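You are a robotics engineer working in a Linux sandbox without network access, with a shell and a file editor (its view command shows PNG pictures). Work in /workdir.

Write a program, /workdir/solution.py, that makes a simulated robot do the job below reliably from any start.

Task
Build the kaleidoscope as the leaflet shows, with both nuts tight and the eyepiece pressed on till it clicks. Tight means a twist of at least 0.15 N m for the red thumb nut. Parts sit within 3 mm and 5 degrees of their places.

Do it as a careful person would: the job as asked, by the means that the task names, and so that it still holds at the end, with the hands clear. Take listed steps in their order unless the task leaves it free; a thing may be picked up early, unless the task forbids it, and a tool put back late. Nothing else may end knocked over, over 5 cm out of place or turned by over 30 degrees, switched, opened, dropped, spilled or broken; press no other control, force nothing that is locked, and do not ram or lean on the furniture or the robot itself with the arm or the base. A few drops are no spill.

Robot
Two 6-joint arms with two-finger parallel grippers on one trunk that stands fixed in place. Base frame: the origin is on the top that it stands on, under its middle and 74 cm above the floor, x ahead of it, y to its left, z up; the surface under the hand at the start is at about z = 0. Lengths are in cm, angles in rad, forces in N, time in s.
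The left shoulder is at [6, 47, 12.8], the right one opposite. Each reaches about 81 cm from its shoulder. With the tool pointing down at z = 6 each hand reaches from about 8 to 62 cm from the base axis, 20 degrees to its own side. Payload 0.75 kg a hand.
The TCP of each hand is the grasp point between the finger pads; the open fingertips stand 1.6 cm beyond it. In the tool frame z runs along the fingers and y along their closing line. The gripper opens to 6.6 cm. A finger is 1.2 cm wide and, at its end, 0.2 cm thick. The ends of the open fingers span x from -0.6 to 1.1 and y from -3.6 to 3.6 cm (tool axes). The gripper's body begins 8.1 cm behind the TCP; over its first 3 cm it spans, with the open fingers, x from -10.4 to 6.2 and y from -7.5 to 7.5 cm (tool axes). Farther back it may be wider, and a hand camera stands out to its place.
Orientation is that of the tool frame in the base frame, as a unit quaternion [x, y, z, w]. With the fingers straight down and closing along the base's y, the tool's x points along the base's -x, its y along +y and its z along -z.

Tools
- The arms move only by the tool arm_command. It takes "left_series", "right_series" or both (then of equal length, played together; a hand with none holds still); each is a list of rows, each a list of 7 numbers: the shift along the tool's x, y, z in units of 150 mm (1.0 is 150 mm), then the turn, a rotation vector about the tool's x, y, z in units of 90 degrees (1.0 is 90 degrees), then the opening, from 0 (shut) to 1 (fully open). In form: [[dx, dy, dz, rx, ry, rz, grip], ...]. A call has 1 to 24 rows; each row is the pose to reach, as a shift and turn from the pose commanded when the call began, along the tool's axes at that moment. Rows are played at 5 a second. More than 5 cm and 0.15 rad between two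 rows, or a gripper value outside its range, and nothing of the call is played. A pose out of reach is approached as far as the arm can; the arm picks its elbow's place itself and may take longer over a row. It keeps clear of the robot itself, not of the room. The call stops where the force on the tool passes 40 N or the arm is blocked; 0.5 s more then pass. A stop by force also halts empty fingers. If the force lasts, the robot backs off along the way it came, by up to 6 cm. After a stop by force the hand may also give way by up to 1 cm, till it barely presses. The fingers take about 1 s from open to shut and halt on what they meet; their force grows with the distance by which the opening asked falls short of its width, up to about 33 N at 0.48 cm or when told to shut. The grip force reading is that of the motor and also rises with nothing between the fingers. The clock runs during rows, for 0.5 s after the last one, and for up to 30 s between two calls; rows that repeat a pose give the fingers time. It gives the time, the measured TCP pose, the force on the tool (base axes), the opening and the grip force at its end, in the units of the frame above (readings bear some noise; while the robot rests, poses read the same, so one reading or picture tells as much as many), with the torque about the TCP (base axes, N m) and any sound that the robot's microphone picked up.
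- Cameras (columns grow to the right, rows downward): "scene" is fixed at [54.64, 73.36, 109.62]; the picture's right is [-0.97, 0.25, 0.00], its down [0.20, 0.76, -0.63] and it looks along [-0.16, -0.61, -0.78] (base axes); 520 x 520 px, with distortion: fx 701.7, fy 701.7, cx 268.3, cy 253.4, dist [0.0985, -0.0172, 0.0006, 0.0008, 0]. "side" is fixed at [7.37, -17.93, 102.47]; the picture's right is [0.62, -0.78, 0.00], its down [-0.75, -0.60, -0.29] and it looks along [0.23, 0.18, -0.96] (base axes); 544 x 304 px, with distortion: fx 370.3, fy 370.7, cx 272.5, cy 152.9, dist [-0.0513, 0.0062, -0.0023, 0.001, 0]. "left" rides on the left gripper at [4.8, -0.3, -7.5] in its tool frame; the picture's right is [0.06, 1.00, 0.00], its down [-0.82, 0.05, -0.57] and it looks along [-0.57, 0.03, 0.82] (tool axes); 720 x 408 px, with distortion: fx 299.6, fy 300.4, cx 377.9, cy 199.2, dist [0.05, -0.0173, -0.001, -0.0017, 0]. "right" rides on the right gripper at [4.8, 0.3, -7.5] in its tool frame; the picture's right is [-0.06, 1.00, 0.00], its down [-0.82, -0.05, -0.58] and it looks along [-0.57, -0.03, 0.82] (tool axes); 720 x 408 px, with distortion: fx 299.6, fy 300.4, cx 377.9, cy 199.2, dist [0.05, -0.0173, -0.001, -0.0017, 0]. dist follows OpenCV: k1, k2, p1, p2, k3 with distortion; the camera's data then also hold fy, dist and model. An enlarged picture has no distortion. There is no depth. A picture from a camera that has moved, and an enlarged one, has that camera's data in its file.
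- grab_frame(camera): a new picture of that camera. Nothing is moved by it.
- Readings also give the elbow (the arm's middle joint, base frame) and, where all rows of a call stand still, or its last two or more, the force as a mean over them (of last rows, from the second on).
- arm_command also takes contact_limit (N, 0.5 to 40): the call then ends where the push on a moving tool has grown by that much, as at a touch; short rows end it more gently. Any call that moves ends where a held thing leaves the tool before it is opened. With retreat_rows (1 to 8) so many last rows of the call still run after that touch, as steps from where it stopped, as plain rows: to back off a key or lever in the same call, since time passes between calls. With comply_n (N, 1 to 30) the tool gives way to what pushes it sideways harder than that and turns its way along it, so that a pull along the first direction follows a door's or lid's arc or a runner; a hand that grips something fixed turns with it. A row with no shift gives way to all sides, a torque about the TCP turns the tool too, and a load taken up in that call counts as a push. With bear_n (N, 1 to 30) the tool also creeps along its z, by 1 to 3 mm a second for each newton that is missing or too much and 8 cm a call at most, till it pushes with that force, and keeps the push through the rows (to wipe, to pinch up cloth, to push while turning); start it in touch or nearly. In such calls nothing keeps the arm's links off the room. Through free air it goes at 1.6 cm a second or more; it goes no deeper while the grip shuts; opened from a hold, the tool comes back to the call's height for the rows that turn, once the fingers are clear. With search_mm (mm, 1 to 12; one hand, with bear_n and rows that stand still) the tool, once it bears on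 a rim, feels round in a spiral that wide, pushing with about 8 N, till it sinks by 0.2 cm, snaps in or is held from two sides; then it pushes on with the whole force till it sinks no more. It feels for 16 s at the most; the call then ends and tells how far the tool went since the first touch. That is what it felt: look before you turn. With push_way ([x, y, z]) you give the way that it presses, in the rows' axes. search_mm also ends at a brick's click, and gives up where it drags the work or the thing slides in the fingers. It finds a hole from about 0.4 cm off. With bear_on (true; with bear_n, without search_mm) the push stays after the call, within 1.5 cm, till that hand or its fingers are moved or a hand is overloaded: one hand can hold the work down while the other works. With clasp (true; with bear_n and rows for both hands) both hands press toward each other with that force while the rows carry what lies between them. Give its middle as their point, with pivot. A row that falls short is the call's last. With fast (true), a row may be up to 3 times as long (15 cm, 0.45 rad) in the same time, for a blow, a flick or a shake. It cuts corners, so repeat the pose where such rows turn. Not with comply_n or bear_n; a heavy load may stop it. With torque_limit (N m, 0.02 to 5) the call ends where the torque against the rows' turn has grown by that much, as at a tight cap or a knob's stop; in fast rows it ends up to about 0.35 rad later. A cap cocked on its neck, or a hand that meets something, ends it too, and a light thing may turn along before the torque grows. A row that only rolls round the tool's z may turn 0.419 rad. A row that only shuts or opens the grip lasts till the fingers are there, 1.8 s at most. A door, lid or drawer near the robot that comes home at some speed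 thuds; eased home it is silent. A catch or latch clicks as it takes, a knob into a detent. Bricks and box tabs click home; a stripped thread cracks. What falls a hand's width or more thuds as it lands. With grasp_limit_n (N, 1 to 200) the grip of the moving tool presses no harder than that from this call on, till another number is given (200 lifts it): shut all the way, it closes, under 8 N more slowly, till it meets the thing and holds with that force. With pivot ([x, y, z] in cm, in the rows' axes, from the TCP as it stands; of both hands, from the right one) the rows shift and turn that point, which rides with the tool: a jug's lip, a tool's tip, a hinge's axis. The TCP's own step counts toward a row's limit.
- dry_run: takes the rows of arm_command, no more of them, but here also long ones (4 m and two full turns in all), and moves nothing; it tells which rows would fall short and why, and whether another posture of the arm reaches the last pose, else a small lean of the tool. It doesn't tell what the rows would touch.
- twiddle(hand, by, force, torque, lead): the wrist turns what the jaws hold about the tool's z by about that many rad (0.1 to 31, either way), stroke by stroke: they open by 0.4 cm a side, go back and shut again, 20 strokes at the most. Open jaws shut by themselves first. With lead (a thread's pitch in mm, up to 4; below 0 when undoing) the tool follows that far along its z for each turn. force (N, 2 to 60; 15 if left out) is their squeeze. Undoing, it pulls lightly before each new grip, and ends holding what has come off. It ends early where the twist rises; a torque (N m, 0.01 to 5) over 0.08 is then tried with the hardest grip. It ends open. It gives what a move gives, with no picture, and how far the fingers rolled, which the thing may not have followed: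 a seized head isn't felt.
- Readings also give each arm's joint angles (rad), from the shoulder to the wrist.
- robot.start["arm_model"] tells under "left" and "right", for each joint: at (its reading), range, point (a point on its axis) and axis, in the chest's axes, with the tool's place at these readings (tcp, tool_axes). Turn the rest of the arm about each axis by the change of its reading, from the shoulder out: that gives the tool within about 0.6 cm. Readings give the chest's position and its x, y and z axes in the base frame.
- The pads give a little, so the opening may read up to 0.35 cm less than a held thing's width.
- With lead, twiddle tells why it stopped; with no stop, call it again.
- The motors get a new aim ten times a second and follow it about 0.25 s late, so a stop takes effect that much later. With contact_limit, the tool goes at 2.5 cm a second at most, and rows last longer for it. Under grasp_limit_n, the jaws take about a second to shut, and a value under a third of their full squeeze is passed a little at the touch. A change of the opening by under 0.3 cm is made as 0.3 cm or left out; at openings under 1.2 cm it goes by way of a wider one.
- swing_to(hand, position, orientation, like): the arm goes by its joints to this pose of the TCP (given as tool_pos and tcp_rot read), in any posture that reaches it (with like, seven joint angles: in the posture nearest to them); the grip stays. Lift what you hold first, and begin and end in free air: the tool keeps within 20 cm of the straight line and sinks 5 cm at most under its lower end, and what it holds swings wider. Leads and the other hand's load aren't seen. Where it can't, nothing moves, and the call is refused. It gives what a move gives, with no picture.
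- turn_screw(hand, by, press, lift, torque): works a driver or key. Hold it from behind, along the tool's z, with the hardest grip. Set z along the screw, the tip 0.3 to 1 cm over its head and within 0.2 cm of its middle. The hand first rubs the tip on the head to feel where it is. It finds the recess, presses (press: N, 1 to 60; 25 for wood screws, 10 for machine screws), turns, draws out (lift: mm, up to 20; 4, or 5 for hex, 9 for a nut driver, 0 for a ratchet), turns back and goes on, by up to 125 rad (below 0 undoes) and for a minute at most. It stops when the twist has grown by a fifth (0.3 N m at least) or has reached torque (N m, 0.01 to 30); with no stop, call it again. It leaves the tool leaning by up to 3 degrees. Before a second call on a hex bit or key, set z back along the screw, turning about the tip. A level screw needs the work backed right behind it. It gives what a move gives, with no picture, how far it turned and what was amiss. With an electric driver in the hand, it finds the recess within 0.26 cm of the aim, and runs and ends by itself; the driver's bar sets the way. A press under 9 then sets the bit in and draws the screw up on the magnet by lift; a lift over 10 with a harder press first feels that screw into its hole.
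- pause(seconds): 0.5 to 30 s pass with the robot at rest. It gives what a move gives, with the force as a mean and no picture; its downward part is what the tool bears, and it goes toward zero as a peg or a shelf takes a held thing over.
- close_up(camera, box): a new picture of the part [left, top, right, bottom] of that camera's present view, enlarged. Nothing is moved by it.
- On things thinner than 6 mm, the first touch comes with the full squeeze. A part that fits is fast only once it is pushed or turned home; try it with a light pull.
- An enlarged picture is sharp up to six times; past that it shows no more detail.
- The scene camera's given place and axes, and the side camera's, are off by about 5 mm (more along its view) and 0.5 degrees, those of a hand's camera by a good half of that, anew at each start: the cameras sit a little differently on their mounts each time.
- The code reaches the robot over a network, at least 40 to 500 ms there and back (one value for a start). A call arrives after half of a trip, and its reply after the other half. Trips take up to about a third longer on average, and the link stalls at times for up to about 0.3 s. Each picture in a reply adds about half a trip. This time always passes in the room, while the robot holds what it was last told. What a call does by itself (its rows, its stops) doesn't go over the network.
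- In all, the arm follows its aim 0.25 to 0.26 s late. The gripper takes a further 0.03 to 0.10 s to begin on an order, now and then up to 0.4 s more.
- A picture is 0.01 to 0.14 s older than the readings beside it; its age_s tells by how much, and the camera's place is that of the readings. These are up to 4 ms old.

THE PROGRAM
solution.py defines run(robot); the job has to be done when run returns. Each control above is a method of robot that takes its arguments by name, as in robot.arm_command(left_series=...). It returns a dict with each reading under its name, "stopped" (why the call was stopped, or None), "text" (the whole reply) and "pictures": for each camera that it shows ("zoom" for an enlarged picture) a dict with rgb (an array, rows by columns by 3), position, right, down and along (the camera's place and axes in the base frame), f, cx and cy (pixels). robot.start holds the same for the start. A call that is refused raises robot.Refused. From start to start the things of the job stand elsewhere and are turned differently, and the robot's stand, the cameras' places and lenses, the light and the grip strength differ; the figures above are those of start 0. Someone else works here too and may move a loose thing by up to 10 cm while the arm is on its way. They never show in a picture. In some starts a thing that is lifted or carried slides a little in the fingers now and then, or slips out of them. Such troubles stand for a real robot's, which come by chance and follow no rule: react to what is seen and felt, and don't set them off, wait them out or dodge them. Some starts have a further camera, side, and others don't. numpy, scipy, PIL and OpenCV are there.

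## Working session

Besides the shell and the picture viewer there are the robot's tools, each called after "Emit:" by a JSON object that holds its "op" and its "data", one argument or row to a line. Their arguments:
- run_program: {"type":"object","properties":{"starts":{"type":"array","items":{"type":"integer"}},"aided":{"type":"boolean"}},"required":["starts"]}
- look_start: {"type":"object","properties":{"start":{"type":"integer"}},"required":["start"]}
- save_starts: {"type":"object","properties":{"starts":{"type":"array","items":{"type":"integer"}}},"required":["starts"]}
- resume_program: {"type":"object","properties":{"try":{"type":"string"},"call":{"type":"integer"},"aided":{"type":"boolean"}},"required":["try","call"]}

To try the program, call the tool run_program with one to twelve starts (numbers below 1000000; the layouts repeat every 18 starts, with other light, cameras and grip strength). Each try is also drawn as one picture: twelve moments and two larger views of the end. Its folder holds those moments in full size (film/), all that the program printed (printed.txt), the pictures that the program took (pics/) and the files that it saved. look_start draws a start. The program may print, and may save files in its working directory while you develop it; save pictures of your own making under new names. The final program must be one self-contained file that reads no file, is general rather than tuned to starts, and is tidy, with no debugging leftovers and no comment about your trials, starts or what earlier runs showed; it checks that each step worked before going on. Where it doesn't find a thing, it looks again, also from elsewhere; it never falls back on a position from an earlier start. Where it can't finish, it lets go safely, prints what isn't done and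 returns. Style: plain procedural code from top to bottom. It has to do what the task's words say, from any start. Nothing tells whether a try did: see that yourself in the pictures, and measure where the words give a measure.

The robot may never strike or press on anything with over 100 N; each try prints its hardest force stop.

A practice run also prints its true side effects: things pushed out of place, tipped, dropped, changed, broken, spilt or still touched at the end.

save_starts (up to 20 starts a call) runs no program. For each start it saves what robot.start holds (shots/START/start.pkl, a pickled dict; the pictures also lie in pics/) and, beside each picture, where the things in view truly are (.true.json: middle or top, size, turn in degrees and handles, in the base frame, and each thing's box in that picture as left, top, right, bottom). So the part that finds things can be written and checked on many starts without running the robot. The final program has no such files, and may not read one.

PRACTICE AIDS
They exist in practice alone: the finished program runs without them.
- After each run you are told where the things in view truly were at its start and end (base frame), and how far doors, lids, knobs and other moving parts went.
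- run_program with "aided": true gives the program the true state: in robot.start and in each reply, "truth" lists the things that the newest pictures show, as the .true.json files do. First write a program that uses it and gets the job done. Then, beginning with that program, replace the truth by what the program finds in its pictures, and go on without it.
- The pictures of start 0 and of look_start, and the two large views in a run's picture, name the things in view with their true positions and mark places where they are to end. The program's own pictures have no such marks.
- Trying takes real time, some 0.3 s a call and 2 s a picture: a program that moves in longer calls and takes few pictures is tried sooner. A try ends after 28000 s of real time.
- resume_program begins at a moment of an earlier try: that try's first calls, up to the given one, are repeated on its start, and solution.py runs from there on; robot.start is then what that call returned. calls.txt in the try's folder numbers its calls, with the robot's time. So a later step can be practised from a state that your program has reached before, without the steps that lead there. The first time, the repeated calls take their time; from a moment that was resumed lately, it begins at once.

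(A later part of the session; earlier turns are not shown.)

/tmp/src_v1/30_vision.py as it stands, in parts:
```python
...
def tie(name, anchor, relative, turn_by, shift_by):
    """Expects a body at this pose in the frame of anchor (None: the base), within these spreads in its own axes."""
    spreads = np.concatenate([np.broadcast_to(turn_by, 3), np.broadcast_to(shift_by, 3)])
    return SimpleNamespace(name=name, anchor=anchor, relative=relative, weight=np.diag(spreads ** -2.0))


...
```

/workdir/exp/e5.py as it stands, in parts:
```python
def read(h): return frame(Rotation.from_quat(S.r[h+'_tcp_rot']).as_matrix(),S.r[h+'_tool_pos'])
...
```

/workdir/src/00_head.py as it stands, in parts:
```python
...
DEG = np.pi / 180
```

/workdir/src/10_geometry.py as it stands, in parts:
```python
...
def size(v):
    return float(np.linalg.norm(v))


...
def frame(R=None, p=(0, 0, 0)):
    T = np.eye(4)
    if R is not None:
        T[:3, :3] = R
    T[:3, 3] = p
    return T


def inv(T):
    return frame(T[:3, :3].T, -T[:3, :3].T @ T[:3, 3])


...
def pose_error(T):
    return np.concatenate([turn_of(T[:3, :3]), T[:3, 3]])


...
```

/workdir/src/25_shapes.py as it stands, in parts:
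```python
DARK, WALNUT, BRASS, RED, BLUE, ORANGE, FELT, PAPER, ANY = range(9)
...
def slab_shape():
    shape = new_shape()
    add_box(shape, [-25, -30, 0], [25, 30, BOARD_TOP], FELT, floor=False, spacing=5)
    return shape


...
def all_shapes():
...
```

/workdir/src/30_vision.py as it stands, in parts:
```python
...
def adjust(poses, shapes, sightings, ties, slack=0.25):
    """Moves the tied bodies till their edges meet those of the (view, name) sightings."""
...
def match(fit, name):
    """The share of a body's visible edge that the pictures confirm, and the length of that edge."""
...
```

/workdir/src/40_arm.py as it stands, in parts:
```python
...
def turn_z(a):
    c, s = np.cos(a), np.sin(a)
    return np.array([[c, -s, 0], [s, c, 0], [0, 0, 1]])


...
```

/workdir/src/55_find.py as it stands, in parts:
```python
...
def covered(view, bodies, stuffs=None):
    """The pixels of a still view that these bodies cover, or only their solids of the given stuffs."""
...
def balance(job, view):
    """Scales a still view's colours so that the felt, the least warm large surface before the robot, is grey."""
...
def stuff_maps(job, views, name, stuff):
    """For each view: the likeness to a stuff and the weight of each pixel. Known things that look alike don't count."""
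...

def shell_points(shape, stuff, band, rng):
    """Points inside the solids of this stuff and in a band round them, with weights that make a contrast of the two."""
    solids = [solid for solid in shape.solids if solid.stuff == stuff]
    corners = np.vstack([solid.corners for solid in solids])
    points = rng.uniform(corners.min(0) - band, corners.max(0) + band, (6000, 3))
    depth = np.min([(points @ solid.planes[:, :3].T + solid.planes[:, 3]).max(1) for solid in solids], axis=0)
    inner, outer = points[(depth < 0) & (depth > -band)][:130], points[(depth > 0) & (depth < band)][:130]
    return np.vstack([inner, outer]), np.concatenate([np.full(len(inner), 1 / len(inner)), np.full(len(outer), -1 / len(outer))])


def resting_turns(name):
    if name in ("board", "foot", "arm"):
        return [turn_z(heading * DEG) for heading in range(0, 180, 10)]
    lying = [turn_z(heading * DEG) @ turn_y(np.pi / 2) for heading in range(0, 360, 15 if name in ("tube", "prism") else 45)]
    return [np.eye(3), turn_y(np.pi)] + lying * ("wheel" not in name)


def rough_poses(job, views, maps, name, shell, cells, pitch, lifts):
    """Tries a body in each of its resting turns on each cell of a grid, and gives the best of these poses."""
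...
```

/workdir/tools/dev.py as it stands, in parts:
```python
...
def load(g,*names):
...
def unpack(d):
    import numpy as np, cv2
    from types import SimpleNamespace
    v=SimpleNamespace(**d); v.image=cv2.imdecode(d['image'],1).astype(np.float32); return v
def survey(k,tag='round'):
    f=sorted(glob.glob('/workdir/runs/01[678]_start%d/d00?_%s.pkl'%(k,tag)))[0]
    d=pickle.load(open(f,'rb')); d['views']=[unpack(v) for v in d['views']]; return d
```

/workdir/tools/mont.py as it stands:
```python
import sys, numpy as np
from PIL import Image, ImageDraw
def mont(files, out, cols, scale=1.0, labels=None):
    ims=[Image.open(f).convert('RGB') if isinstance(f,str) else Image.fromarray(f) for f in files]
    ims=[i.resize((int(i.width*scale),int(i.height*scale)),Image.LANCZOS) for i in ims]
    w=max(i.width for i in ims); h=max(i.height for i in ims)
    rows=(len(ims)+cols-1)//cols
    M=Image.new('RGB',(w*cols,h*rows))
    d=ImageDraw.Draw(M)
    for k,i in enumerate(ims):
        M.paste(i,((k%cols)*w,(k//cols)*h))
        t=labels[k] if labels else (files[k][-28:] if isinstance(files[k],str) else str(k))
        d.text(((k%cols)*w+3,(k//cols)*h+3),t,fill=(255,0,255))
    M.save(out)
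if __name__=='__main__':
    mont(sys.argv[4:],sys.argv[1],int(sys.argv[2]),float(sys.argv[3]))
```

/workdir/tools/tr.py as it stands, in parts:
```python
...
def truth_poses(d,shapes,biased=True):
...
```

```bash
cd /workdir && cat tools/dev.py tools/tr.py tools/sv.py tools/x.sh; echo ------; cat /tmp/d1.py; echo -----; cat /tmp/d3.py
```

```text
import sys,pickle,glob,json,time
sys.path.insert(0,'/workdir/tools')
from mont import mont
def load(g,*names):
    for n in names:
        for f in sorted(glob.glob(f'/workdir/src/{n}*.py')): exec(compile(open(f).read(),f,'exec'),g)
    import numpy as np, cv2
    np.set_printoptions(precision=3,suppress=True,linewidth=170)
    def cam_of(p):
        R=np.stack([p['right'],p['down'],p['along']],1); u,_,vt=np.linalg.svd(R)
        return g['frame'](u@vt,p['position'])
    def draw(view,poses,shapes,names=None,fit=None,gamma=0.8,up=1):
        im=(255*(np.clip(view.image,0,255)/255)**gamma).astype(np.uint8)
        if up>1: im=cv2.resize(im,None,fx=up,fy=up,interpolation=cv2.INTER_CUBIC)
        for n in names or []:
            s=g['edge_samples'](view,n,poses,shapes,5)
            for p in s.pixels: cv2.circle(im,tuple(int(x) for x in np.round(((p+.5)*up-.5)*16)),10,(0,255,255),-1,cv2.LINE_AA,4)
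        if fit:
            for s in fit.groups:
                if s.view is view:
                    px=g['project'](view,g['apply'](g['inv'](fit.poses[view.holder]@view.mount)@fit.poses[s.name],s.points))
                    for p,w in zip(px,s.support): cv2.circle(im,tuple(int(x) for x in np.round(((p+.5)*up-.5)*16)),12,(0,255,0) if w>.5 else (255,0,255),-1,cv2.LINE_AA,4)
        return im
    g.update(cam_of=cam_of,draw=draw)
def unpack(d):
    import numpy as np, cv2
    from types import SimpleNamespace
    v=SimpleNamespace(**d); v.image=cv2.imdecode(d['image'],1).astype(np.float32); return v
def survey(k,tag='round'):
    f=sorted(glob.glob('/workdir/runs/01[678]_start%d/d00?_%s.pkl'%(k,tag)))[0]
    d=pickle.load(open(f,'rb')); d['views']=[unpack(v) for v in d['views']]; return d
"""truth helpers for offline work (needs src loaded in the caller's globals)"""
TRUE={'spacer':'black spacer','mirror':'round mirror','blue wheel':'blue glass wheel','orange wheel':'orange glass wheel','arm':'wooden arm','tube':'brass tube','prism':'mirror prism','axle nut':'red thumb nut','post nut':'red thumb nut','eyepiece':'black eyepiece'}
def truth_poses(d,shapes,biased=True):
    th=list(d['truth']); th+=[t for t in d.get('now') or [] if not any(u['name']==t['name'] and size(np.subtract(u['centre'],t['centre']))<1 for u in th)]
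    g=lambda n:[t for t in th if t['name']==n]; P={}; info={}
    b=g('kaleidoscope board')[0]; P['board']=P['leaflet']=frame(turn_z((b['yaw']+90)*DEG),[*b['centre'][:2],0]); f=g('kaleidoscope foot')[0]; P['foot']=frame(turn_z(f['yaw']*DEG),[*f['centre'][:2],1])
    for n,tn in TRUE.items():
        if len(g(tn))>(n=='post nut'):
            t=g(tn)[n=='post nut']; H=shapes[n].cloud[:,2].max(); info[n]=t
            P[n]=frame(turn_z((t['yaw']+90*(n=='prism'))*DEG)@turn_y(t['tilt']*DEG),t['centre'])@frame(None,[0,0,-H/2])
    if biased:
        bias=d['poses']['foot']@inv(P['foot']); P={n:bias@T for n,T in P.items()}
    P['base']=np.eye(4)
    return P,info
def silhouette(view,camera,bodies,grow):
    mask=np.zeros((view.height,view.width),np.uint8)
    for shape,T in bodies:
        to_camera=inv(camera)@T
        for solid in shape.solids:
            c=apply(to_camera,solid.corners); front,back=c[c[:,2]>1],c[c[:,2]<=1]
            if len(front) and (solid.planes@inv(to_camera)[:,3]).max()>0:
                cuts=front[:,None]+(back-front[:,None])*((1-front[:,None,2:])/(back[:,2:]-front[:,None,2:]))
                cv2.fillConvexPoly(mask,cv2.convexHull(project(view,np.vstack([front,cuts.reshape(-1,3)])).round().astype(np.int32)),1)
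    return cv2.dilate(mask,np.ones((2*grow+1,)*2))>0
"""sv.py run n1 n2 .. : draws stored sightings with the fitted edges -> view/sv.png"""
from dev import *
load(globals(),'00','10','20','25','30','40','45','50')
SURE=.45
def unpack(d):
    v=SimpleNamespace(**d); v.image=cv2.imdecode(d['image'],1).astype(np.float32); return v
if __name__=='__main__':
    shapes=all_shapes(); run=glob.glob('/workdir/runs/%s*'%sys.argv[1])[0]; ims=[]
    for n in sys.argv[2:]:
        d=pickle.load(open(glob.glob(run+'/d%03d_*'%int(n))[0],'rb'))
        for v in d['views']:
            v=unpack(v); im=draw(v,d['after'],shapes,d['names']) if 'after' in d else draw(v,{},shapes,[])
            cv2.putText(im,'%s %s'%(n,v.holder),(4,16),0,.6,(255,255,0),2); ims.append(im)
    mont(ims,'/workdir/view/sv.png',2,1)
#!/bin/bash
cd /workdir; cat src/*.py "$@" > solution.py; python3 -m py_compile solution.py && echo built $(wc -l < solution.py)
------
from dev import *
load(globals(),'00','10','20','25','30','40','45','50','55','60'); exec(open('/workdir/tools/tr.py').read())
shapes=all_shapes()
def prep(k):
    d=survey(k); P,info=truth_poses(d,shapes)
    job=SimpleNamespace(shapes=shapes,poses={n:P[n] for n in('base','foot','board','leaflet')},greys={},lowest=0,rng=np.random.default_rng(0))
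    for i,v in enumerate(d['views']):
        v.camera=getattr(v,'camera',str(i))
        if i in (0,3):
            cam=v.mount; v.holder,v.mount='cam',np.eye(4); Q={**job.poses,'cam':cam}
            Q['cam']=shifted(cam,-best_shift(v,'foot',Q,shapes,2.5)[0])
            v.mount=adjust(Q,shapes,[(v,n) for n in('foot','board','leaflet')],[tie('cam','base',cam,.6,[.6,.6,1])],.5).poses['cam']; v.holder='base'
        v.free=1-cv2.dilate(covered(v,v.blockers),np.ones((9,9))).astype(np.float32); balance(job,v)
    return job,d['views'],P,info
def mid(n,T): return apply(T,UP*shapes[n].cloud[:,2].max()/2)
if __name__=='__main__':
  cells=np.mgrid[2:70:.5,-66:56:.5,0:1][...,0].transpose(1,2,0)
  for k in map(int,sys.argv[1:]):
    job,V,P,info=prep(k); print(k,{c:g.round() for c,g in job.greys.items()})
    for n in ('orange wheel','blue wheel','arm','tube','mirror','axle nut','post nut','eyepiece','prism','spacer'):
        t=time.time(); st=PARTS[n].stuff; maps=stuff_maps(job,V,n,st); sh=shell_points(shapes[n],st,1.2 if 'wheel' in n else .7,job.rng); t1=time.time()
        R=rough_poses(job,V,maps,n,sh,cells,.5,[0])[:30]; t2=time.time(); Q,sc=climb(job,V,maps,n,sh,R,.7); o=np.argsort(-sc); t3=time.time()
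        true=[x for x in P if x==n or 'nut' in x and 'nut' in n and x not in [None]]
        dist=lambda T:min(size(mid(n,T)-mid(x,P[x])) for x in true)
        wrong=[sc[i] for i in o if dist(Q[i])>2.5]; T=Q[o[0]]; x=min(true,key=lambda x:size(mid(n,T)-mid(x,P[x])))
        print('  %-12s best %.2f off %.2f tilt %3.0f head %4.0f (true tilt %3d yaw %4d) wrong %.2f  t %.1f %.1f %.1f'%(n,sc[o[0]],dist(T),lean_of(T)/DEG,heading_of(T[:3,2])/DEG,info[x]['tilt'],info[x]['yaw'],max(wrong+[0]),t1-t,t2-t1,t3-t2))
        job.poses[n]=T
-----
exec(open('/tmp/d1.py').read().split("if __name__")[0])
ALIKE=float(sys.argv[1])
cells=np.mgrid[2:70:.5,-66:56:.5,0:1][...,0].transpose(1,2,0)
for k in map(int,sys.argv[2:]):
    job,V,P,info=prep(k); print(k)
    for n in ('orange wheel','blue wheel','arm','tube','mirror','axle nut','post nut','eyepiece','prism','spacer'):
        t=time.time(); st=PARTS[n].stuff; maps=stuff_maps(job,V,n,st); sh=shell_points(shapes[n],st,1.2 if 'wheel' in n else .7,job.rng)
        R=rough_poses(job,V,maps,n,sh,cells,.5,[0]); t1=time.time()
        true=[x for x in P if x==n or 'nut' in x and 'nut' in n]
        dist=lambda T:min(size(mid(n,T)-mid(x,P[x])) for x in true)
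        res=[]; places=[]
        for pl in range(3):
            if not R: break
            c=mid(n,R[0][1]); here=[r for r in R if size(mid(n,r[1])-c)<2.5]; R=[r for r in R if size(mid(n,r[1])-c)>=2.5]
            vs=best_views(V,c,6); H=[r for r in here if r[0]>.6*here[0][0]][:10]
            if n=='arm': H=[(s,T@frame(turn_z(a))) for s,T in H[:2] for a in (0,np.pi)]
            F=[(s,*fit_loose(job,vs,n,T)) for s,T in H]; res+=F; places.append('%.2f/%.2f%s'%(here[0][0],max(f[2] for f in F),'*' if dist(here[0][1])<2.5 else ' '))
        res.sort(key=lambda r:-r[2]); T=res[0][1]; x=min(true,key=lambda x:size(mid(n,T)-mid(x,P[x]))); ax=0 if n=='arm' else 2
        alt=[r for r in res if dist(r[1])<2.5 and (r[1][:3,ax]@T[:3,ax] if n!='spacer' else abs(r[1][:3,ax]@T[:3,ax]))<.9]
        print('  %-12s %.2f/%3.0f off %.2f tilt %3.0f head %4.0f (true %3d %4d) alt %s | %s t %.1f %.1f'%(n,res[0][2],res[0][3],dist(T),lean_of(T)/DEG,heading_of(T[:3,ax])/DEG,info[x]['tilt'],info[x]['yaw'],'%.2f %3.0f'%(alt[0][2],lean_of(alt[0][1])/DEG) if alt else '',' '.join(places),t1-t,time.time()-t1))
        job.poses[n]=T
```

```bash
cd /workdir && python3 - <<'E'
import re
s=open('tools/dev.py').read()
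s=s.replace("""v.image=cv2.imdecode(d['image'],1).astype(np.float32); return v""","""v.image=cv2.imdecode(d['image'],1).astype(np.float32)
    for sh,_ in v.blockers:
        if not hasattr(sh,'balls'):
            sh.balls=np.array([[*s.middle,s.radius] for s in sh.solids])
            for s in sh.solids: s.stuff=None
    return v""")
open('tools/dev.py','w').write(s)
s=open('tools/sv.py').read()
s=s.replace("""def unpack(d):
    v=SimpleNamespace(**d); v.image=cv2.imdecode(d['image'],1).astype(np.float32); return v
""","")
open('tools/sv.py','w').write(s)
E
cat py; (./py /tmp/d3.py 0 9 5 > /tmp/o0.txt 2>&1 &  ./py /tmp/d3.py 0.7 9 5 > /tmp/o1.txt 2>&1; wait); cat /tmp/o0.txt /tmp/o1.txt
```

```text
#!/bin/bash
cd /workdir; OMP_NUM_THREADS=1 OPENBLAS_NUM_THREADS=1 PYTHONPATH=/workdir/tools:$PYTHONPATH exec python3 "$@"
9
  orange wheel 0.70/170 off 0.18 tilt   1 head  138 (true   0  -77) alt 0.62 169 | 0.20/0.70* 0.11/0.51  0.10/0.36  t 0.2 0.2
  blue wheel   0.84/180 off 0.20 tilt   1 head -178 (true   0 -172) alt 0.64 172 | 0.28/0.84* 0.15/0.65  0.13/0.62  t 0.2 0.2
  arm          0.63/306 off 0.85 tilt   2 head  -91 (true   0  -90) alt 0.60   3 | 0.17/0.63* 0.14/0.46  0.13/0.49  t 0.3 0.7
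  tube         0.75/252 off 0.18 tilt   0 head   24 (true   0  -59) alt 0.57 179 | 0.29/0.75* 0.20/0.42  0.17/0.39  t 0.8 1.6
  mirror       0.73/101 off 0.25 tilt 175 head   53 (true   0 -163) alt 0.72   1 | 0.18/0.73* 0.13/0.70  0.10/0.58  t 0.4 0.5
  axle nut     0.78/ 87 off 0.23 tilt  90 head -177 (true  90   91) alt 0.72  80 | 0.43/0.71* 0.42/0.78* 0.17/0.53  t 0.4 1.7
  post nut     0.71/ 91 off 0.31 tilt  84 head   61 (true  27 -112) alt 0.71 100 | 0.37/0.71* 0.17/0.57  0.15/0.52  t 0.3 1.5
  eyepiece     0.84/ 32 off 31.49 tilt  97 head   90 (true   0 -147) alt 0.79   1 | 0.27/0.79* 0.24/0.59  0.18/0.84  t 0.4 0.7
  prism        0.57/144 off 43.14 tilt  92 head   87 (true   0  -90) alt  | 0.19/0.48  0.19/0.55  0.18/0.57  t 0.7 0.7
  spacer       0.90/ 51 off 0.11 tilt  91 head -179 (true  90   90) alt 0.79  85 | 0.29/0.90* 0.25/0.64  0.24/0.53  t 0.3 1.1
5
  orange wheel 0.75/171 off 0.21 tilt   0 head  -18 (true   0 -153) alt 0.63 173 | 0.21/0.75* 0.12/0.28  0.12/0.50  t 0.3 0.2
  blue wheel   0.88/ 31 off 94.12 tilt 172 head -150 (true   0  176) alt 0.81   1 | 0.29/0.81* 0.17/0.88  0.13/0.41  t 0.2 0.2
  arm          0.71/298 off 0.11 tilt   1 head  -91 (true   0  -90) alt 0.60   1 | 0.17/0.71* 0.14/0.38  0.13/0.43  t 0.3 0.7
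  tube         0.77/198 off 0.25 tilt  94 head  -93 (true  93  167) alt 0.62  86 | 0.22/0.77* 0.22/0.49  0.14/0.24  t 0.8 1.0
  mirror       0.70/ 84 off 0.11 tilt 145 head  -13 (true   0   91) alt 0.65  27 | 0.22/0.58  0.15/0.70* 0.09/0.56  t 0.3 0.9
  axle nut     0.83/ 64 off 0.19 tilt   4 head -160 (true   0  168) alt 0.78 101 | 0.44/0.62* 0.40/0.83* 0.19/0.55  t 0.3 1.4
  post nut     0.62/ 84 off 0.15 tilt  10 head   43 (true   0 -166) alt 0.60 103 | 0.40/0.62* 0.17/0.55  0.14/0.50  t 0.3 1.5
  eyepiece     0.82/129 off 0.25 tilt   1 head  111 (true   0  168) alt 0.77 173 | 0.30/0.82* 0.20/0.79  0.19/0.63  t 0.4 0.7
  prism        0.83/ 39 off 53.83 tilt  99 head  134 (true   0  -90) alt 0.70   0 | 0.18/0.39  0.18/0.83  0.17/0.70* t 0.6 0.5
  spacer       0.83/ 62 off 0.36 tilt   1 head  -18 (true   0  131) alt 0.73  53 | 0.26/0.63  0.26/0.83* 0.23/0.68  t 0.3 0.8
9
  orange wheel 0.70/168 off 0.16 tilt   1 head  147 (true   0  -77) alt 0.58 169 | 0.20/0.70* 0.11/0.43  0.10/0.30  t 0.3 0.2
  blue wheel   0.85/180 off 0.21 tilt   0 head -140 (true   0 -172) alt 0.73 173 | 0.28/0.85* 0.15/0.52  0.13/0.53  t 0.2 0.2
  arm          0.59/306 off 0.78 tilt   2 head  -91 (true   0  -90) alt 0.55   2 | 0.16/0.59* 0.14/0.43  0.13/0.44  t 0.3 0.7
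  tube         0.74/250 off 0.18 tilt   0 head   40 (true   0  -59) alt 0.55 179 | 0.29/0.74* 0.20/0.37  0.17/0.30  t 0.7 1.6
  mirror       0.64/152 off 0.26 tilt   1 head -141 (true   0 -163) alt 0.64 176 | 0.18/0.64* 0.13/0.62  0.10/0.46  t 0.4 0.5
  axle nut     0.77/ 86 off 0.22 tilt  89 head -176 (true  90   91) alt 0.74 158 | 0.43/0.74* 0.42/0.77* 0.17/0.49  t 0.3 1.7
  post nut     0.74/ 91 off 0.39 tilt 158 head    3 (true  27 -112) alt 0.73  15 | 0.37/0.74* 0.17/0.48  0.15/0.55  t 0.3 1.6
  eyepiece     0.79/145 off 0.16 tilt   1 head  110 (true   0 -147) alt 0.72 175 | 0.27/0.79* 0.24/0.53  0.18/0.73  t 0.4 0.8
  prism        0.53/148 off 43.13 tilt  92 head   87 (true   0  -90) alt  | 0.19/0.41  0.19/0.53  0.19/0.52  t 0.6 0.7
  spacer       0.85/ 50 off 0.11 tilt  91 head -180 (true  90   90) alt 0.75  85 | 0.29/0.85* 0.21/0.73  0.19/0.61  t 0.3 1.1
5
  orange wheel 0.75/ 31 off 0.64 tilt 174 head -141 (true   0 -153) alt 0.74   0 | 0.21/0.75* 0.12/0.21  0.12/0.45  t 0.3 0.2
  blue wheel   0.78/170 off 0.41 tilt   1 head -157 (true   0  176) alt 0.76 176 | 0.29/0.78* 0.17/0.78  0.13/0.34  t 0.2 0.2
  arm          0.69/294 off 0.16 tilt   2 head  -92 (true   0  -90) alt 0.59   1 | 0.17/0.69* 0.14/0.32  0.13/0.38  t 0.3 0.7
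  tube         0.72/204 off 0.25 tilt  94 head  -93 (true  93  167) alt 0.60  86 | 0.22/0.72* 0.22/0.43  0.14/0.18  t 0.7 1.0
  mirror       0.68/ 34 off 19.36 tilt 119 head -107 (true   0   91) alt 0.62 146 | 0.15/0.62* 0.09/0.68  0.06/0.37  t 0.3 0.8
  axle nut     0.81/ 56 off 0.25 tilt   5 head -146 (true   0  168) alt 0.79 102 | 0.44/0.56* 0.40/0.81* 0.19/0.53  t 0.3 1.4
  post nut     0.61/ 88 off 0.42 tilt  91 head  -56 (true   0 -166) alt 0.56  10 | 0.40/0.61* 0.17/0.53  0.14/0.44  t 0.3 1.6
  eyepiece     0.81/125 off 0.26 tilt   1 head  125 (true   0  168) alt 0.76 173 | 0.30/0.81* 0.20/0.69  0.19/0.66  t 0.3 0.6
  prism        0.78/ 36 off 53.89 tilt  98 head  136 (true   0  -90) alt 0.68   0 | 0.18/0.34  0.18/0.78  0.17/0.68* t 0.6 0.5
  spacer       0.80/ 63 off 0.34 tilt   2 head  -35 (true   0  131) alt 0.67  90 | 0.27/0.64  0.26/0.80* 0.23/0.65  t 0.2 0.7
```

```bash
cd /workdir && cat tools/mont.py && cat > /tmp/f1.py <<'E'
from dev import *
load(globals(),'00','10','20','25','30')
ims=[]
for k in range(18):
    try: d=survey(k,'first')
    except Exception as e: print(k,e); continue
    im=d['views'][0].image.astype(np.uint8).copy(); cv2.putText(im,str(k),(4,30),0,1,(255,255,0),2); ims.append(im)
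    if k==0: print(d['cameras'])
mont(ims,'/workdir/view/a.png',6,.6)
E
./py /tmp/f1.py
```

```text
import sys, numpy as np
from PIL import Image, ImageDraw
def mont(files, out, cols, scale=1.0, labels=None):
    ims=[Image.open(f).convert('RGB') if isinstance(f,str) else Image.fromarray(f) for f in files]
    ims=[i.resize((int(i.width*scale),int(i.height*scale)),Image.LANCZOS) for i in ims]
    w=max(i.width for i in ims); h=max(i.height for i in ims)
    rows=(len(ims)+cols-1)//cols
    M=Image.new('RGB',(w*cols,h*rows))
    d=ImageDraw.Draw(M)
    for k,i in enumerate(ims):
        M.paste(i,((k%cols)*w,(k//cols)*h))
        t=labels[k] if labels else (files[k][-28:] if isinstance(files[k],str) else str(k))
        d.text(((k%cols)*w+3,(k//cols)*h+3),t,fill=(255,0,255))
    M.save(out)
if __name__=='__main__':
    mont(sys.argv[4:],sys.argv[1],int(sys.argv[2]),float(sys.argv[3]))
['scene', 'right', 'left', 'side']
```

View /workdir/view/a.png

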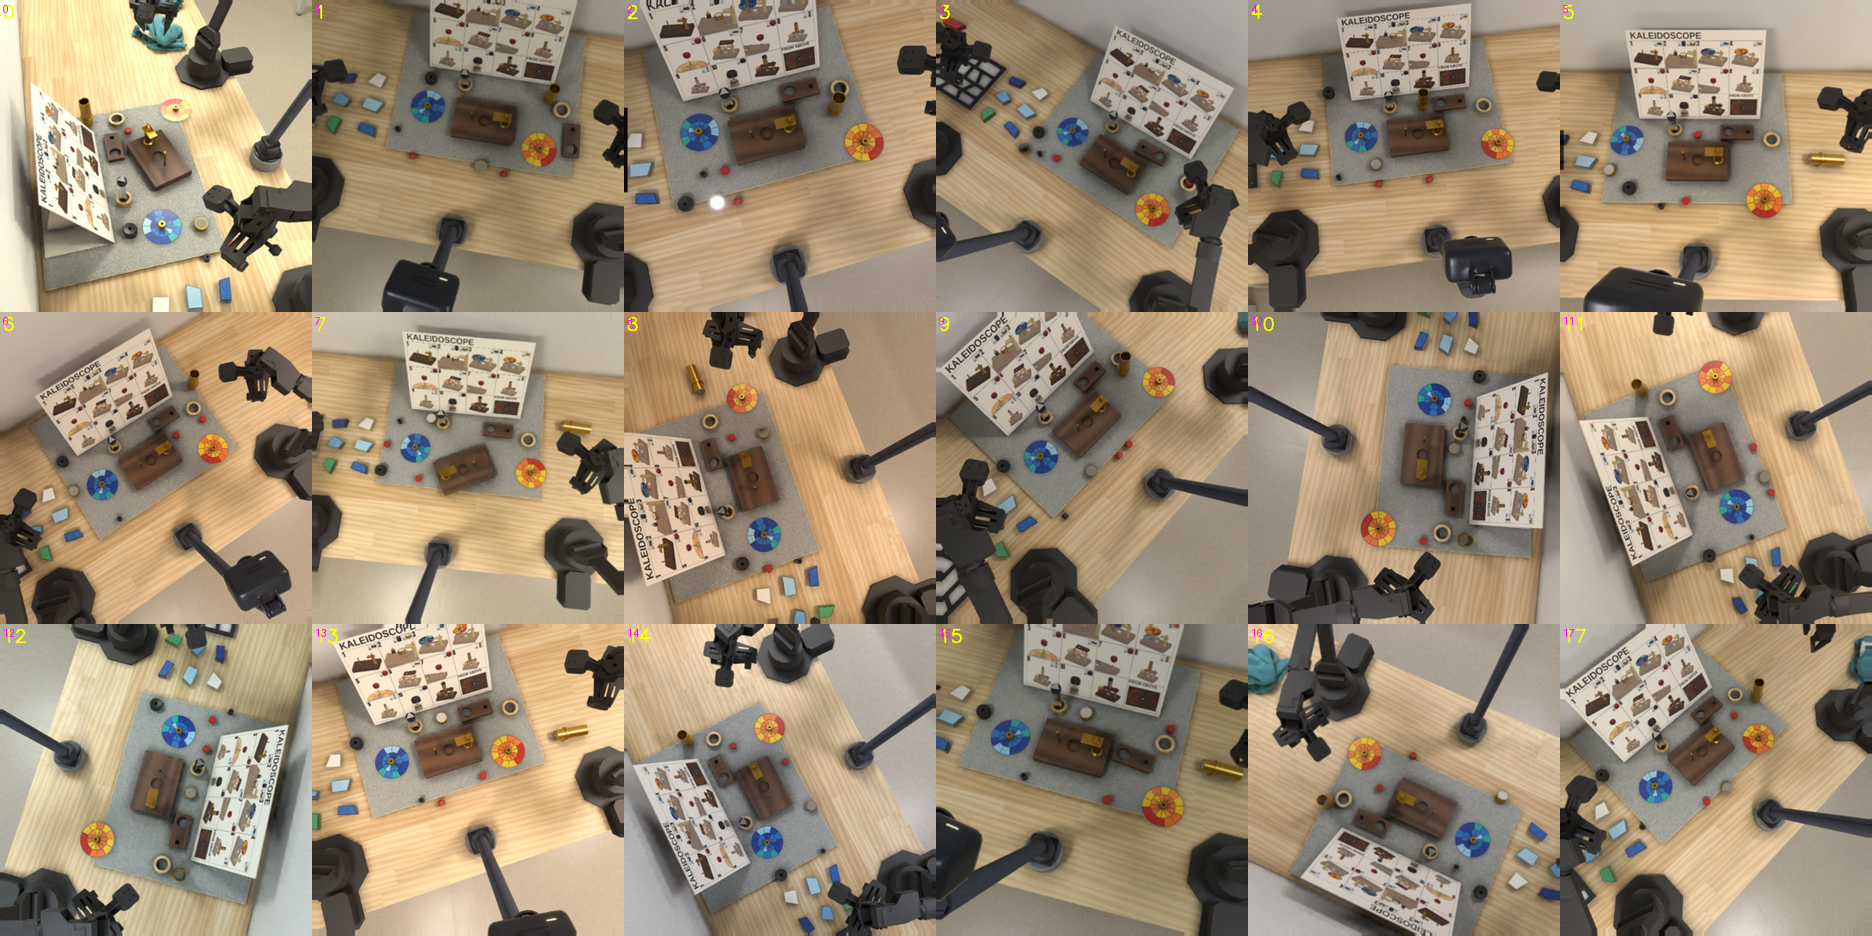

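```bash
cd /workdir && python3 - <<'E'
s=open('src/55_find.py').read()
old=s[s.index("def shell_points"):s.index("def resting_turns")]
new='''def shell_points(shape, stuff, rng):
    """Points inside the solids of this stuff and in a band round them, with weights that make a contrast of the two."""
    solids = [solid for solid in shape.solids if solid.stuff == stuff]
    corners = np.vstack([solid.corners for solid in solids])
    extent = np.ptp(corners, axis=0)
    band = max(0.1 * extent[0], 0.7) * np.array([1, 1, extent[2] > 0.25 * extent[0]])
    points = rng.uniform(corners.min(0) - band, corners.max(0) + band, (6000, 3))
    depth = np.min([(points @ solid.planes[:, :3].T + solid.planes[:, 3]).max(1) for solid in solids], axis=0)
    inner, outer = points[(depth < 0) & (depth > -band[0])][:130], points[(depth > 0) & (depth < band[0])][:130]
    return np.vstack([inner, outer]), np.concatenate([np.full(len(inner), 1 / len(inner)), np.full(len(outer), -1 / len(outer))])


'''
s=s.replace(old,new)
open('src/55_find.py','w').write(s)
E
cat > /tmp/f2.py <<'E'
from dev import *
load(globals(),'00','10','20','25','30','40','45','50','55','60'); exec(open('/workdir/tools/tr.py').read())
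shapes=all_shapes(); ALIKE=float(sys.argv[1])
def fit_station(job,views,names,T,slack):
    poses={**job.poses,**{n:T for n in names}}
    ties=[tie(names[0],'base',T,[.1,.1,6],[3,3,.1])]+[tie(n,names[0],np.eye(4),.1,.1) for n in names[1:]]
    si=[(v,n) for v in views for n in names]
    fit=adjust(poses,shapes,si,ties,slack)
    return fit.poses[names[0]],[round(match(fit,n)[0],2) for n in names]
for k in range(18):
    d=survey(k,'first'); P,info=truth_poses(d,shapes,False); out='%2d'%k
    for i in map(int,sys.argv[2:]):
        v=d['views'][i]; v.camera=str(i); t=time.time()
        job=SimpleNamespace(shapes=shapes,poses={'base':np.eye(4)},greys={},lowest=0,rng=np.random.default_rng(0))
        v.free=1-cv2.dilate(covered(v,v.blockers),np.ones((9,9))).astype(np.float32); balance(job,v)
        cells=np.mgrid[-30:100:1.,-70:70:1.,0:1][...,0].transpose(1,2,0)
        for names,shape,stuff in ((['board','leaflet'],slab_shape(),FELT),(['foot'],shapes['foot'],WALNUT)):
            n=names[0]
            R=rough_poses(job,[v],stuff_maps(job,[v],n,stuff),n,shell_points(shape,stuff,job.rng),cells,1.,[0])
            F=[(s,*fit_station(job,[v],names,T@frame(turn_z(a)),1.5 if n=='board' else .8)) for s,T in R[:6] for a in (0,np.pi)]
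            F.sort(key=lambda f:-sum(f[2])); T=F[0][1]; e=pose_error(inv(P[n])@T)
            wrong=[np.mean(f[2]) for f in F if size(pose_error(inv(T)@f[1])*[0,0,20,1,1,0])>2]
            out+=' | %s %.2f %s err %4.1f %4.1f %4.0f wrong %.2f'%(n,F[0][0],F[0][2],e[3],e[4],e[2]/DEG,max(wrong+[0]))
            for m in names: job.poses[m]=T
        out+=' t%.1f'%(time.time()-t)
    print(out)
E
(./py /tmp/f2.py 0 0 > /tmp/o0.txt 2>&1 &  ./py /tmp/f2.py 0.7 0 > /tmp/o1.txt 2>&1; wait); cat /tmp/o0.txt /tmp/o1.txt
```

```text
 0 | board 0.23 [0.74, 0.74] err  1.0  0.1    0 wrong 0.47 | foot 0.25 [0.75] err  0.1  0.7    0 wrong 0.54 t1.1
 1 | board 0.23 [0.74, 0.86] err  2.7  0.4   -0 wrong 0.49 | foot 0.29 [0.85] err -0.4  2.9   -0 wrong 0.61 t1.1
 2 | board 0.24 [0.74, 0.87] err -0.4  0.6    0 wrong 0.53 | foot 0.28 [0.81] err -0.6 -0.5    0 wrong 0.57 t1.3
 3 | board 0.23 [0.78, 0.78] err  0.4  0.6   -0 wrong 0.48 | foot 0.26 [0.83] err -0.5  0.4   -0 wrong 0.67 t1.1
 4 | board 0.23 [0.74, 0.78] err  0.6 -1.1   -0 wrong 0.54 | foot 0.25 [0.85] err  1.1  0.6    0 wrong 0.67 t1.1
 5 | board 0.18 [0.67, 0.88] err -0.7 -0.4    0 wrong 0.59 | foot 0.27 [0.81] err  0.6 -0.5   -1 wrong 0.55 t1.0
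 6 | board 0.24 [0.76, 0.8] err  0.4  0.8   -0 wrong 0.55 | foot 0.29 [0.81] err -0.7  0.3    0 wrong 0.63 t1.0
 7 | board 0.25 [0.72, 0.79] err -0.2  0.5   -0 wrong 0.47 | foot 0.28 [0.72] err  0.5  0.1    0 wrong 0.51 t1.1
 8 | board 0.22 [0.62, 0.6] err -1.4 -0.3   -0 wrong 0.59 | foot 0.27 [0.82] err  0.2  0.0   -0 wrong 0.63 t1.1
 9 | board 0.26 [0.71, 0.9] err  0.4 -0.6   -0 wrong 0.52 | foot 0.29 [0.86] err  0.4  0.3   -0 wrong 0.68 t1.1
10 | board 0.23 [0.74, 0.77] err -0.6  0.7    0 wrong 0.52 | foot 0.28 [0.85] err -0.7 -0.6   -0 wrong 0.60 t1.2
11 | board 0.21 [0.71, 0.77] err -0.9  0.4   -1 wrong 0.48 | foot 0.33 [0.85] err -0.5 -1.0   -1 wrong 0.58 t1.2
12 | board 0.22 [0.75, 0.85] err  1.4 -0.5   -1 wrong 0.46 | foot 0.32 [0.84] err  0.6  1.0   -1 wrong 0.62 t1.2
13 | board 0.25 [0.75, 0.89] err  0.2  0.1   -0 wrong 0.48 | foot 0.27 [0.85] err -0.1  0.3   -0 wrong 0.62 t1.1
14 | board 0.22 [0.37, 0.6] err 23.4  2.0 -175 wrong 0.47 | foot 0.32 [0.81] err -1.2  1.3   -0 wrong 0.60 t1.1
15 | board 0.20 [0.48, 0.72] err 15.7  0.6 -179 wrong 0.54 | foot 0.25 [0.85] err -0.5 -0.4    1 wrong 0.54 t1.2
16 | board 0.26 [0.75, 0.76] err  0.3  0.0   -0 wrong 0.54 | foot 0.29 [0.75] err -0.0  0.2    0 wrong 0.56 t1.2
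17 | board 0.24 [0.75, 0.85] err  0.9  0.4    0 wrong 0.51 | foot 0.28 [0.84] err -0.4  0.6   -0 wrong 0.64 t1.1
 0 | board 0.23 [0.72, 0.73] err  1.0  0.1    0 wrong 0.47 | foot 0.25 [0.73] err  0.1  0.7   -0 wrong 0.49 t1.2
 1 | board 0.23 [0.72, 0.86] err  2.7  0.4   -0 wrong 0.51 | foot 0.29 [0.84] err -0.4  2.9   -0 wrong 0.60 t1.1
 2 | board 0.24 [0.72, 0.87] err -0.4  0.6    0 wrong 0.55 | foot 0.28 [0.8] err -0.6 -0.5    0 wrong 0.56 t1.3
 3 | board 0.23 [0.76, 0.78] err  0.5  0.6   -0 wrong 0.53 | foot 0.26 [0.81] err -0.5  0.4   -0 wrong 0.65 t1.1
 4 | board 0.23 [0.73, 0.78] err  0.6 -1.1   -0 wrong 0.52 | foot 0.25 [0.83] err  1.1  0.6    0 wrong 0.63 t1.2
 5 | board 0.18 [0.74, 0.79] err -0.4 -0.7    0 wrong 0.58 | foot 0.27 [0.8] err  0.6 -0.5   -1 wrong 0.50 t0.9
 6 | board 0.24 [0.74, 0.8] err  0.4  0.8   -0 wrong 0.49 | foot 0.29 [0.78] err -0.7  0.3    0 wrong 0.62 t1.0
 7 | board 0.25 [0.71, 0.79] err -0.2  0.5   -0 wrong 0.47 | foot 0.28 [0.68] err  0.5  0.1    0 wrong 0.44 t1.1
 8 | board 0.22 [0.76, 0.89] err  0.2 -0.3   -0 wrong 0.58 | foot 0.32 [0.79] err  0.2  0.0   -0 wrong 0.60 t1.1
 9 | board 0.26 [0.68, 0.9] err  0.4 -0.6   -0 wrong 0.55 | foot 0.24 [0.85] err  0.4  0.3   -0 wrong 0.65 t1.0
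10 | board 0.23 [0.7, 0.86] err -0.5  0.7    0 wrong 0.52 | foot 0.28 [0.83] err -0.7 -0.6   -0 wrong 0.58 t1.2
11 | board 0.21 [0.69, 0.76] err -0.9  0.4   -1 wrong 0.51 | foot 0.33 [0.83] err -0.5 -1.0   -1 wrong 0.56 t1.2
12 | board 0.22 [0.66, 0.85] err  1.4 -0.5   -1 wrong 0.46 | foot 0.32 [0.82] err  0.6  1.0   -1 wrong 0.61 t1.2
13 | board 0.25 [0.75, 0.89] err  0.2  0.1   -0 wrong 0.47 | foot 0.27 [0.83] err -0.1  0.3   -0 wrong 0.60 t1.1
14 | board 0.21 [0.32, 0.49] err 17.9  0.8  177 wrong 0.39 | foot 0.27 [0.76] err -1.2  1.4   -1 wrong 0.49 t1.1
15 | board 0.20 [0.49, 0.71] err 15.7  0.6 -179 wrong 0.51 | foot 0.25 [0.85] err -0.5 -0.4    1 wrong 0.50 t1.2
16 | board 0.26 [0.73, 0.75] err  0.3  0.0   -0 wrong 0.53 | foot 0.29 [0.72] err -0.0  0.2    0 wrong 0.55 t1.3
17 | board 0.24 [0.72, 0.85] err  0.9  0.4    0 wrong 0.51 | foot 0.28 [0.82] err -0.4  0.6   -0 wrong 0.62 t1.1
```

```bash
cd /workdir && python3 - <<'E'
s=open('src/55_find.py').read()
old=s[s.index("def shell_points"):s.index("def resting_turns")]
new='''def shell_points(shape, stuff, rng):
    """Points in bands inside and outside the solids of this stuff, with weights that make a contrast of the two."""
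    solids = [solid for solid in shape.solids if solid.stuff == stuff]
    corners = np.vstack([solid.corners for solid in solids])
    extent = np.ptp(corners, axis=0)
    band, flat = max(0.1 * extent[0], 0.7), extent[2] < 0.25 * extent[0]
    margin = band * np.array([1, 1, not flat])
    points = rng.uniform(corners.min(0) - margin, corners.max(0) + margin, (6000, 3))
    sides = [solid.planes[np.abs(solid.planes[:, 2]) < (0.5 if flat else 2)] for solid in solids]
    depth = np.min([(points @ planes[:, :3].T + planes[:, 3]).max(1) for planes in sides], axis=0)
    inner, outer = points[(depth < 0) & (depth > -band)][:150], points[(depth > 0) & (depth < band)][:150]
    return np.vstack([inner, outer]), np.concatenate([np.full(len(inner), 1 / len(inner)), np.full(len(outer), -1 / len(outer))])


'''
s=s.replace(old,new)
open('src/55_find.py','w').write(s)
E
(./py /tmp/f2.py 0.7 0 > /tmp/o0.txt 2>&1 &  ./py /tmp/f2.py 0.7 3 > /tmp/o1.txt 2>&1; wait); cat /tmp/o0.txt /tmp/o1.txt
```

```text
 0 | board 0.23 [0.72, 0.73] err  1.0  0.1    0 wrong 0.47 | foot 0.23 [0.73] err  0.1  0.7   -0 wrong 0.49 t1.5
 1 | board 0.26 [0.72, 0.86] err  2.7  0.4   -0 wrong 0.52 | foot 0.34 [0.84] err -0.4  2.9   -0 wrong 0.60 t1.3
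 2 | board 0.27 [0.73, 0.87] err -0.4  0.6    0 wrong 0.55 | foot 0.30 [0.8] err -0.6 -0.5    0 wrong 0.56 t1.2
 3 | board 0.22 [0.76, 0.78] err  0.5  0.6   -0 wrong 0.53 | foot 0.30 [0.81] err -0.5  0.4   -0 wrong 0.65 t1.2
 4 | board 0.26 [0.73, 0.78] err  0.6 -1.1   -0 wrong 0.63 | foot 0.29 [0.83] err  1.1  0.6    0 wrong 0.64 t1.1
 5 | board 0.20 [0.52, 0.78] err  1.2 -0.6    0 wrong 0.59 | foot 0.27 [0.8] err  0.6 -0.5   -1 wrong 0.50 t1.0
 6 | board 0.23 [0.74, 0.8] err  0.4  0.8   -0 wrong 0.49 | foot 0.32 [0.78] err -0.7  0.3    0 wrong 0.62 t1.2
 7 | board 0.24 [0.71, 0.79] err -0.2  0.5   -0 wrong 0.45 | foot 0.30 [0.68] err  0.5  0.1    0 wrong 0.43 t1.0
 8 | board 0.17 [0.45, 0.53] err 11.2 -0.4  180 wrong 0.47 | foot 0.19 [0.81] err  0.2  0.0   -1 wrong 0.61 t1.2
 9 | board 0.28 [0.68, 0.9] err  0.4 -0.6   -0 wrong 0.53 | foot 0.30 [0.84] err  0.4  0.3   -0 wrong 0.65 t1.0
10 | board 0.22 [0.7, 0.86] err -0.5  0.7    0 wrong 0.52 | foot 0.23 [0.83] err -0.7 -0.6    0 wrong 0.58 t1.1
11 | board 0.20 [0.69, 0.77] err -0.9  0.4   -1 wrong 0.51 | foot 0.35 [0.83] err -0.5 -1.0   -1 wrong 0.56 t1.1
12 | board 0.24 [0.66, 0.85] err  1.4 -0.5   -1 wrong 0.43 | foot 0.38 [0.82] err  0.6  1.0   -1 wrong 0.61 t1.1
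13 | board 0.27 [0.76, 0.89] err  0.2  0.1   -0 wrong 0.47 | foot 0.29 [0.83] err -0.1  0.3   -0 wrong 0.60 t1.1
14 | board 0.17 [0.6, 0.84] err  1.8  0.8   -0 wrong 0.46 | foot 0.34 [0.78] err -1.2  1.3   -0 wrong 0.57 t0.9
15 | board 0.19 [0.61, 0.67] err  1.6  0.5    1 wrong 0.47 | foot 0.27 [0.82] err -0.4 -0.4    1 wrong 0.54 t1.0
16 | board 0.24 [0.73, 0.75] err  0.3  0.0   -0 wrong 0.53 | foot 0.34 [0.72] err -0.0  0.2    0 wrong 0.55 t1.0
17 | board 0.26 [0.72, 0.85] err  0.9  0.4    0 wrong 0.67 | foot 0.30 [0.82] err -0.4  0.6   -0 wrong 0.62 t1.0
 0 | board 0.25 [0.75, 0.79] err  0.2  0.3    1 wrong 0.54 | foot 0.27 [0.74] err -0.2  0.1    0 wrong 0.57 t1.2
 1 | board 0.17 [0.56, 0.45] err  2.6  5.2  -88 wrong 0.44 | foot 0.16 [0.79] err  0.0 -0.4    0 wrong 0.69 t1.0
 2 | board 0.17 [0.66, 0.77] err  0.5 -0.4    0 wrong 0.55 | foot 0.29 [0.84] err  0.6  0.2    0 wrong 0.61 t1.0
 3 | board 0.19 [0.72, 0.82] err  0.5 -0.6    0 wrong 0.45 | foot 0.31 [0.81] err  0.6  0.0   -0 wrong 0.63 t1.0
 4 | board 0.20 [0.68, 0.86] err  0.8  0.2    0 wrong 0.61 | foot 0.19 [0.8] err -0.3  0.5    1 wrong 0.64 t1.0
 5 | board 0.17 [0.69, 0.88] err -0.3  0.9    1 wrong 0.51 | foot 0.23 [0.86] err -1.0 -0.5    0 wrong 0.58 t1.1
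 6 | board 0.13 [0.63, 0.65] err  1.2  0.7 -176 wrong 0.64 | foot 0.13 [0.53] err 13.6 15.6 -171 wrong 0.53 t0.9
 7 | board 0.18 [0.71, 0.8] err  1.0  1.4   -0 wrong 0.58 | foot 0.19 [0.79] err  1.1 -1.4    1 wrong 0.60 t1.1
 8 | board 0.19 [0.67, 0.85] err -0.5 -0.2    0 wrong 0.70 | foot 0.18 [0.81] err  0.4 -0.6    0 wrong 0.66 t1.0
 9 | board 0.17 [0.61, 0.45] err  6.0  5.4  -91 wrong 0.50 | foot 0.14 [0.8] err -0.5  0.7   -0 wrong 0.70 t1.0
10 | board 0.16 [0.73, 0.87] err -0.7 -0.0    0 wrong 0.56 | foot 0.22 [0.77] err -0.1 -0.8   -0 wrong 0.69 t0.9
11 | board 0.17 [0.6, 0.43] err  9.2  6.2  -86 wrong 0.45 | foot 0.14 [0.78] err -0.2 -0.5   -1 wrong 0.58 t0.9
12 | board 0.18 [0.7, 0.79] err -0.1 -0.4    0 wrong 0.59 | foot 0.20 [0.81] err -0.6  0.1   -0 wrong 0.66 t1.1
13 | board 0.21 [0.79, 0.77] err  0.5 -0.5    0 wrong 0.56 | foot 0.19 [0.74] err  0.6  0.6   -1 wrong 0.57 t0.9
14 | board 0.15 [0.68, 0.85] err  1.4  0.5    1 wrong 0.60 | foot 0.21 [0.77] err  0.2  1.3   -0 wrong 0.67 t0.9
15 | board 0.16 [0.51, 0.57] err  0.8  0.9   -9 wrong 0.43 | foot 0.14 [0.76] err -0.6 -0.2    0 wrong 0.62 t1.0
16 | board 0.13 [0.58, 0.69] err -24.9 67.5  178 wrong 0.53 | foot 0.19 [0.76] err  2.2  0.8   -0 wrong 0.69 t0.8
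17 | board 0.21 [0.75, 0.74] err  0.7 -0.8    0 wrong 0.61 | foot 0.27 [0.79] err  0.9  1.0    0 wrong 0.61 t0.9
```

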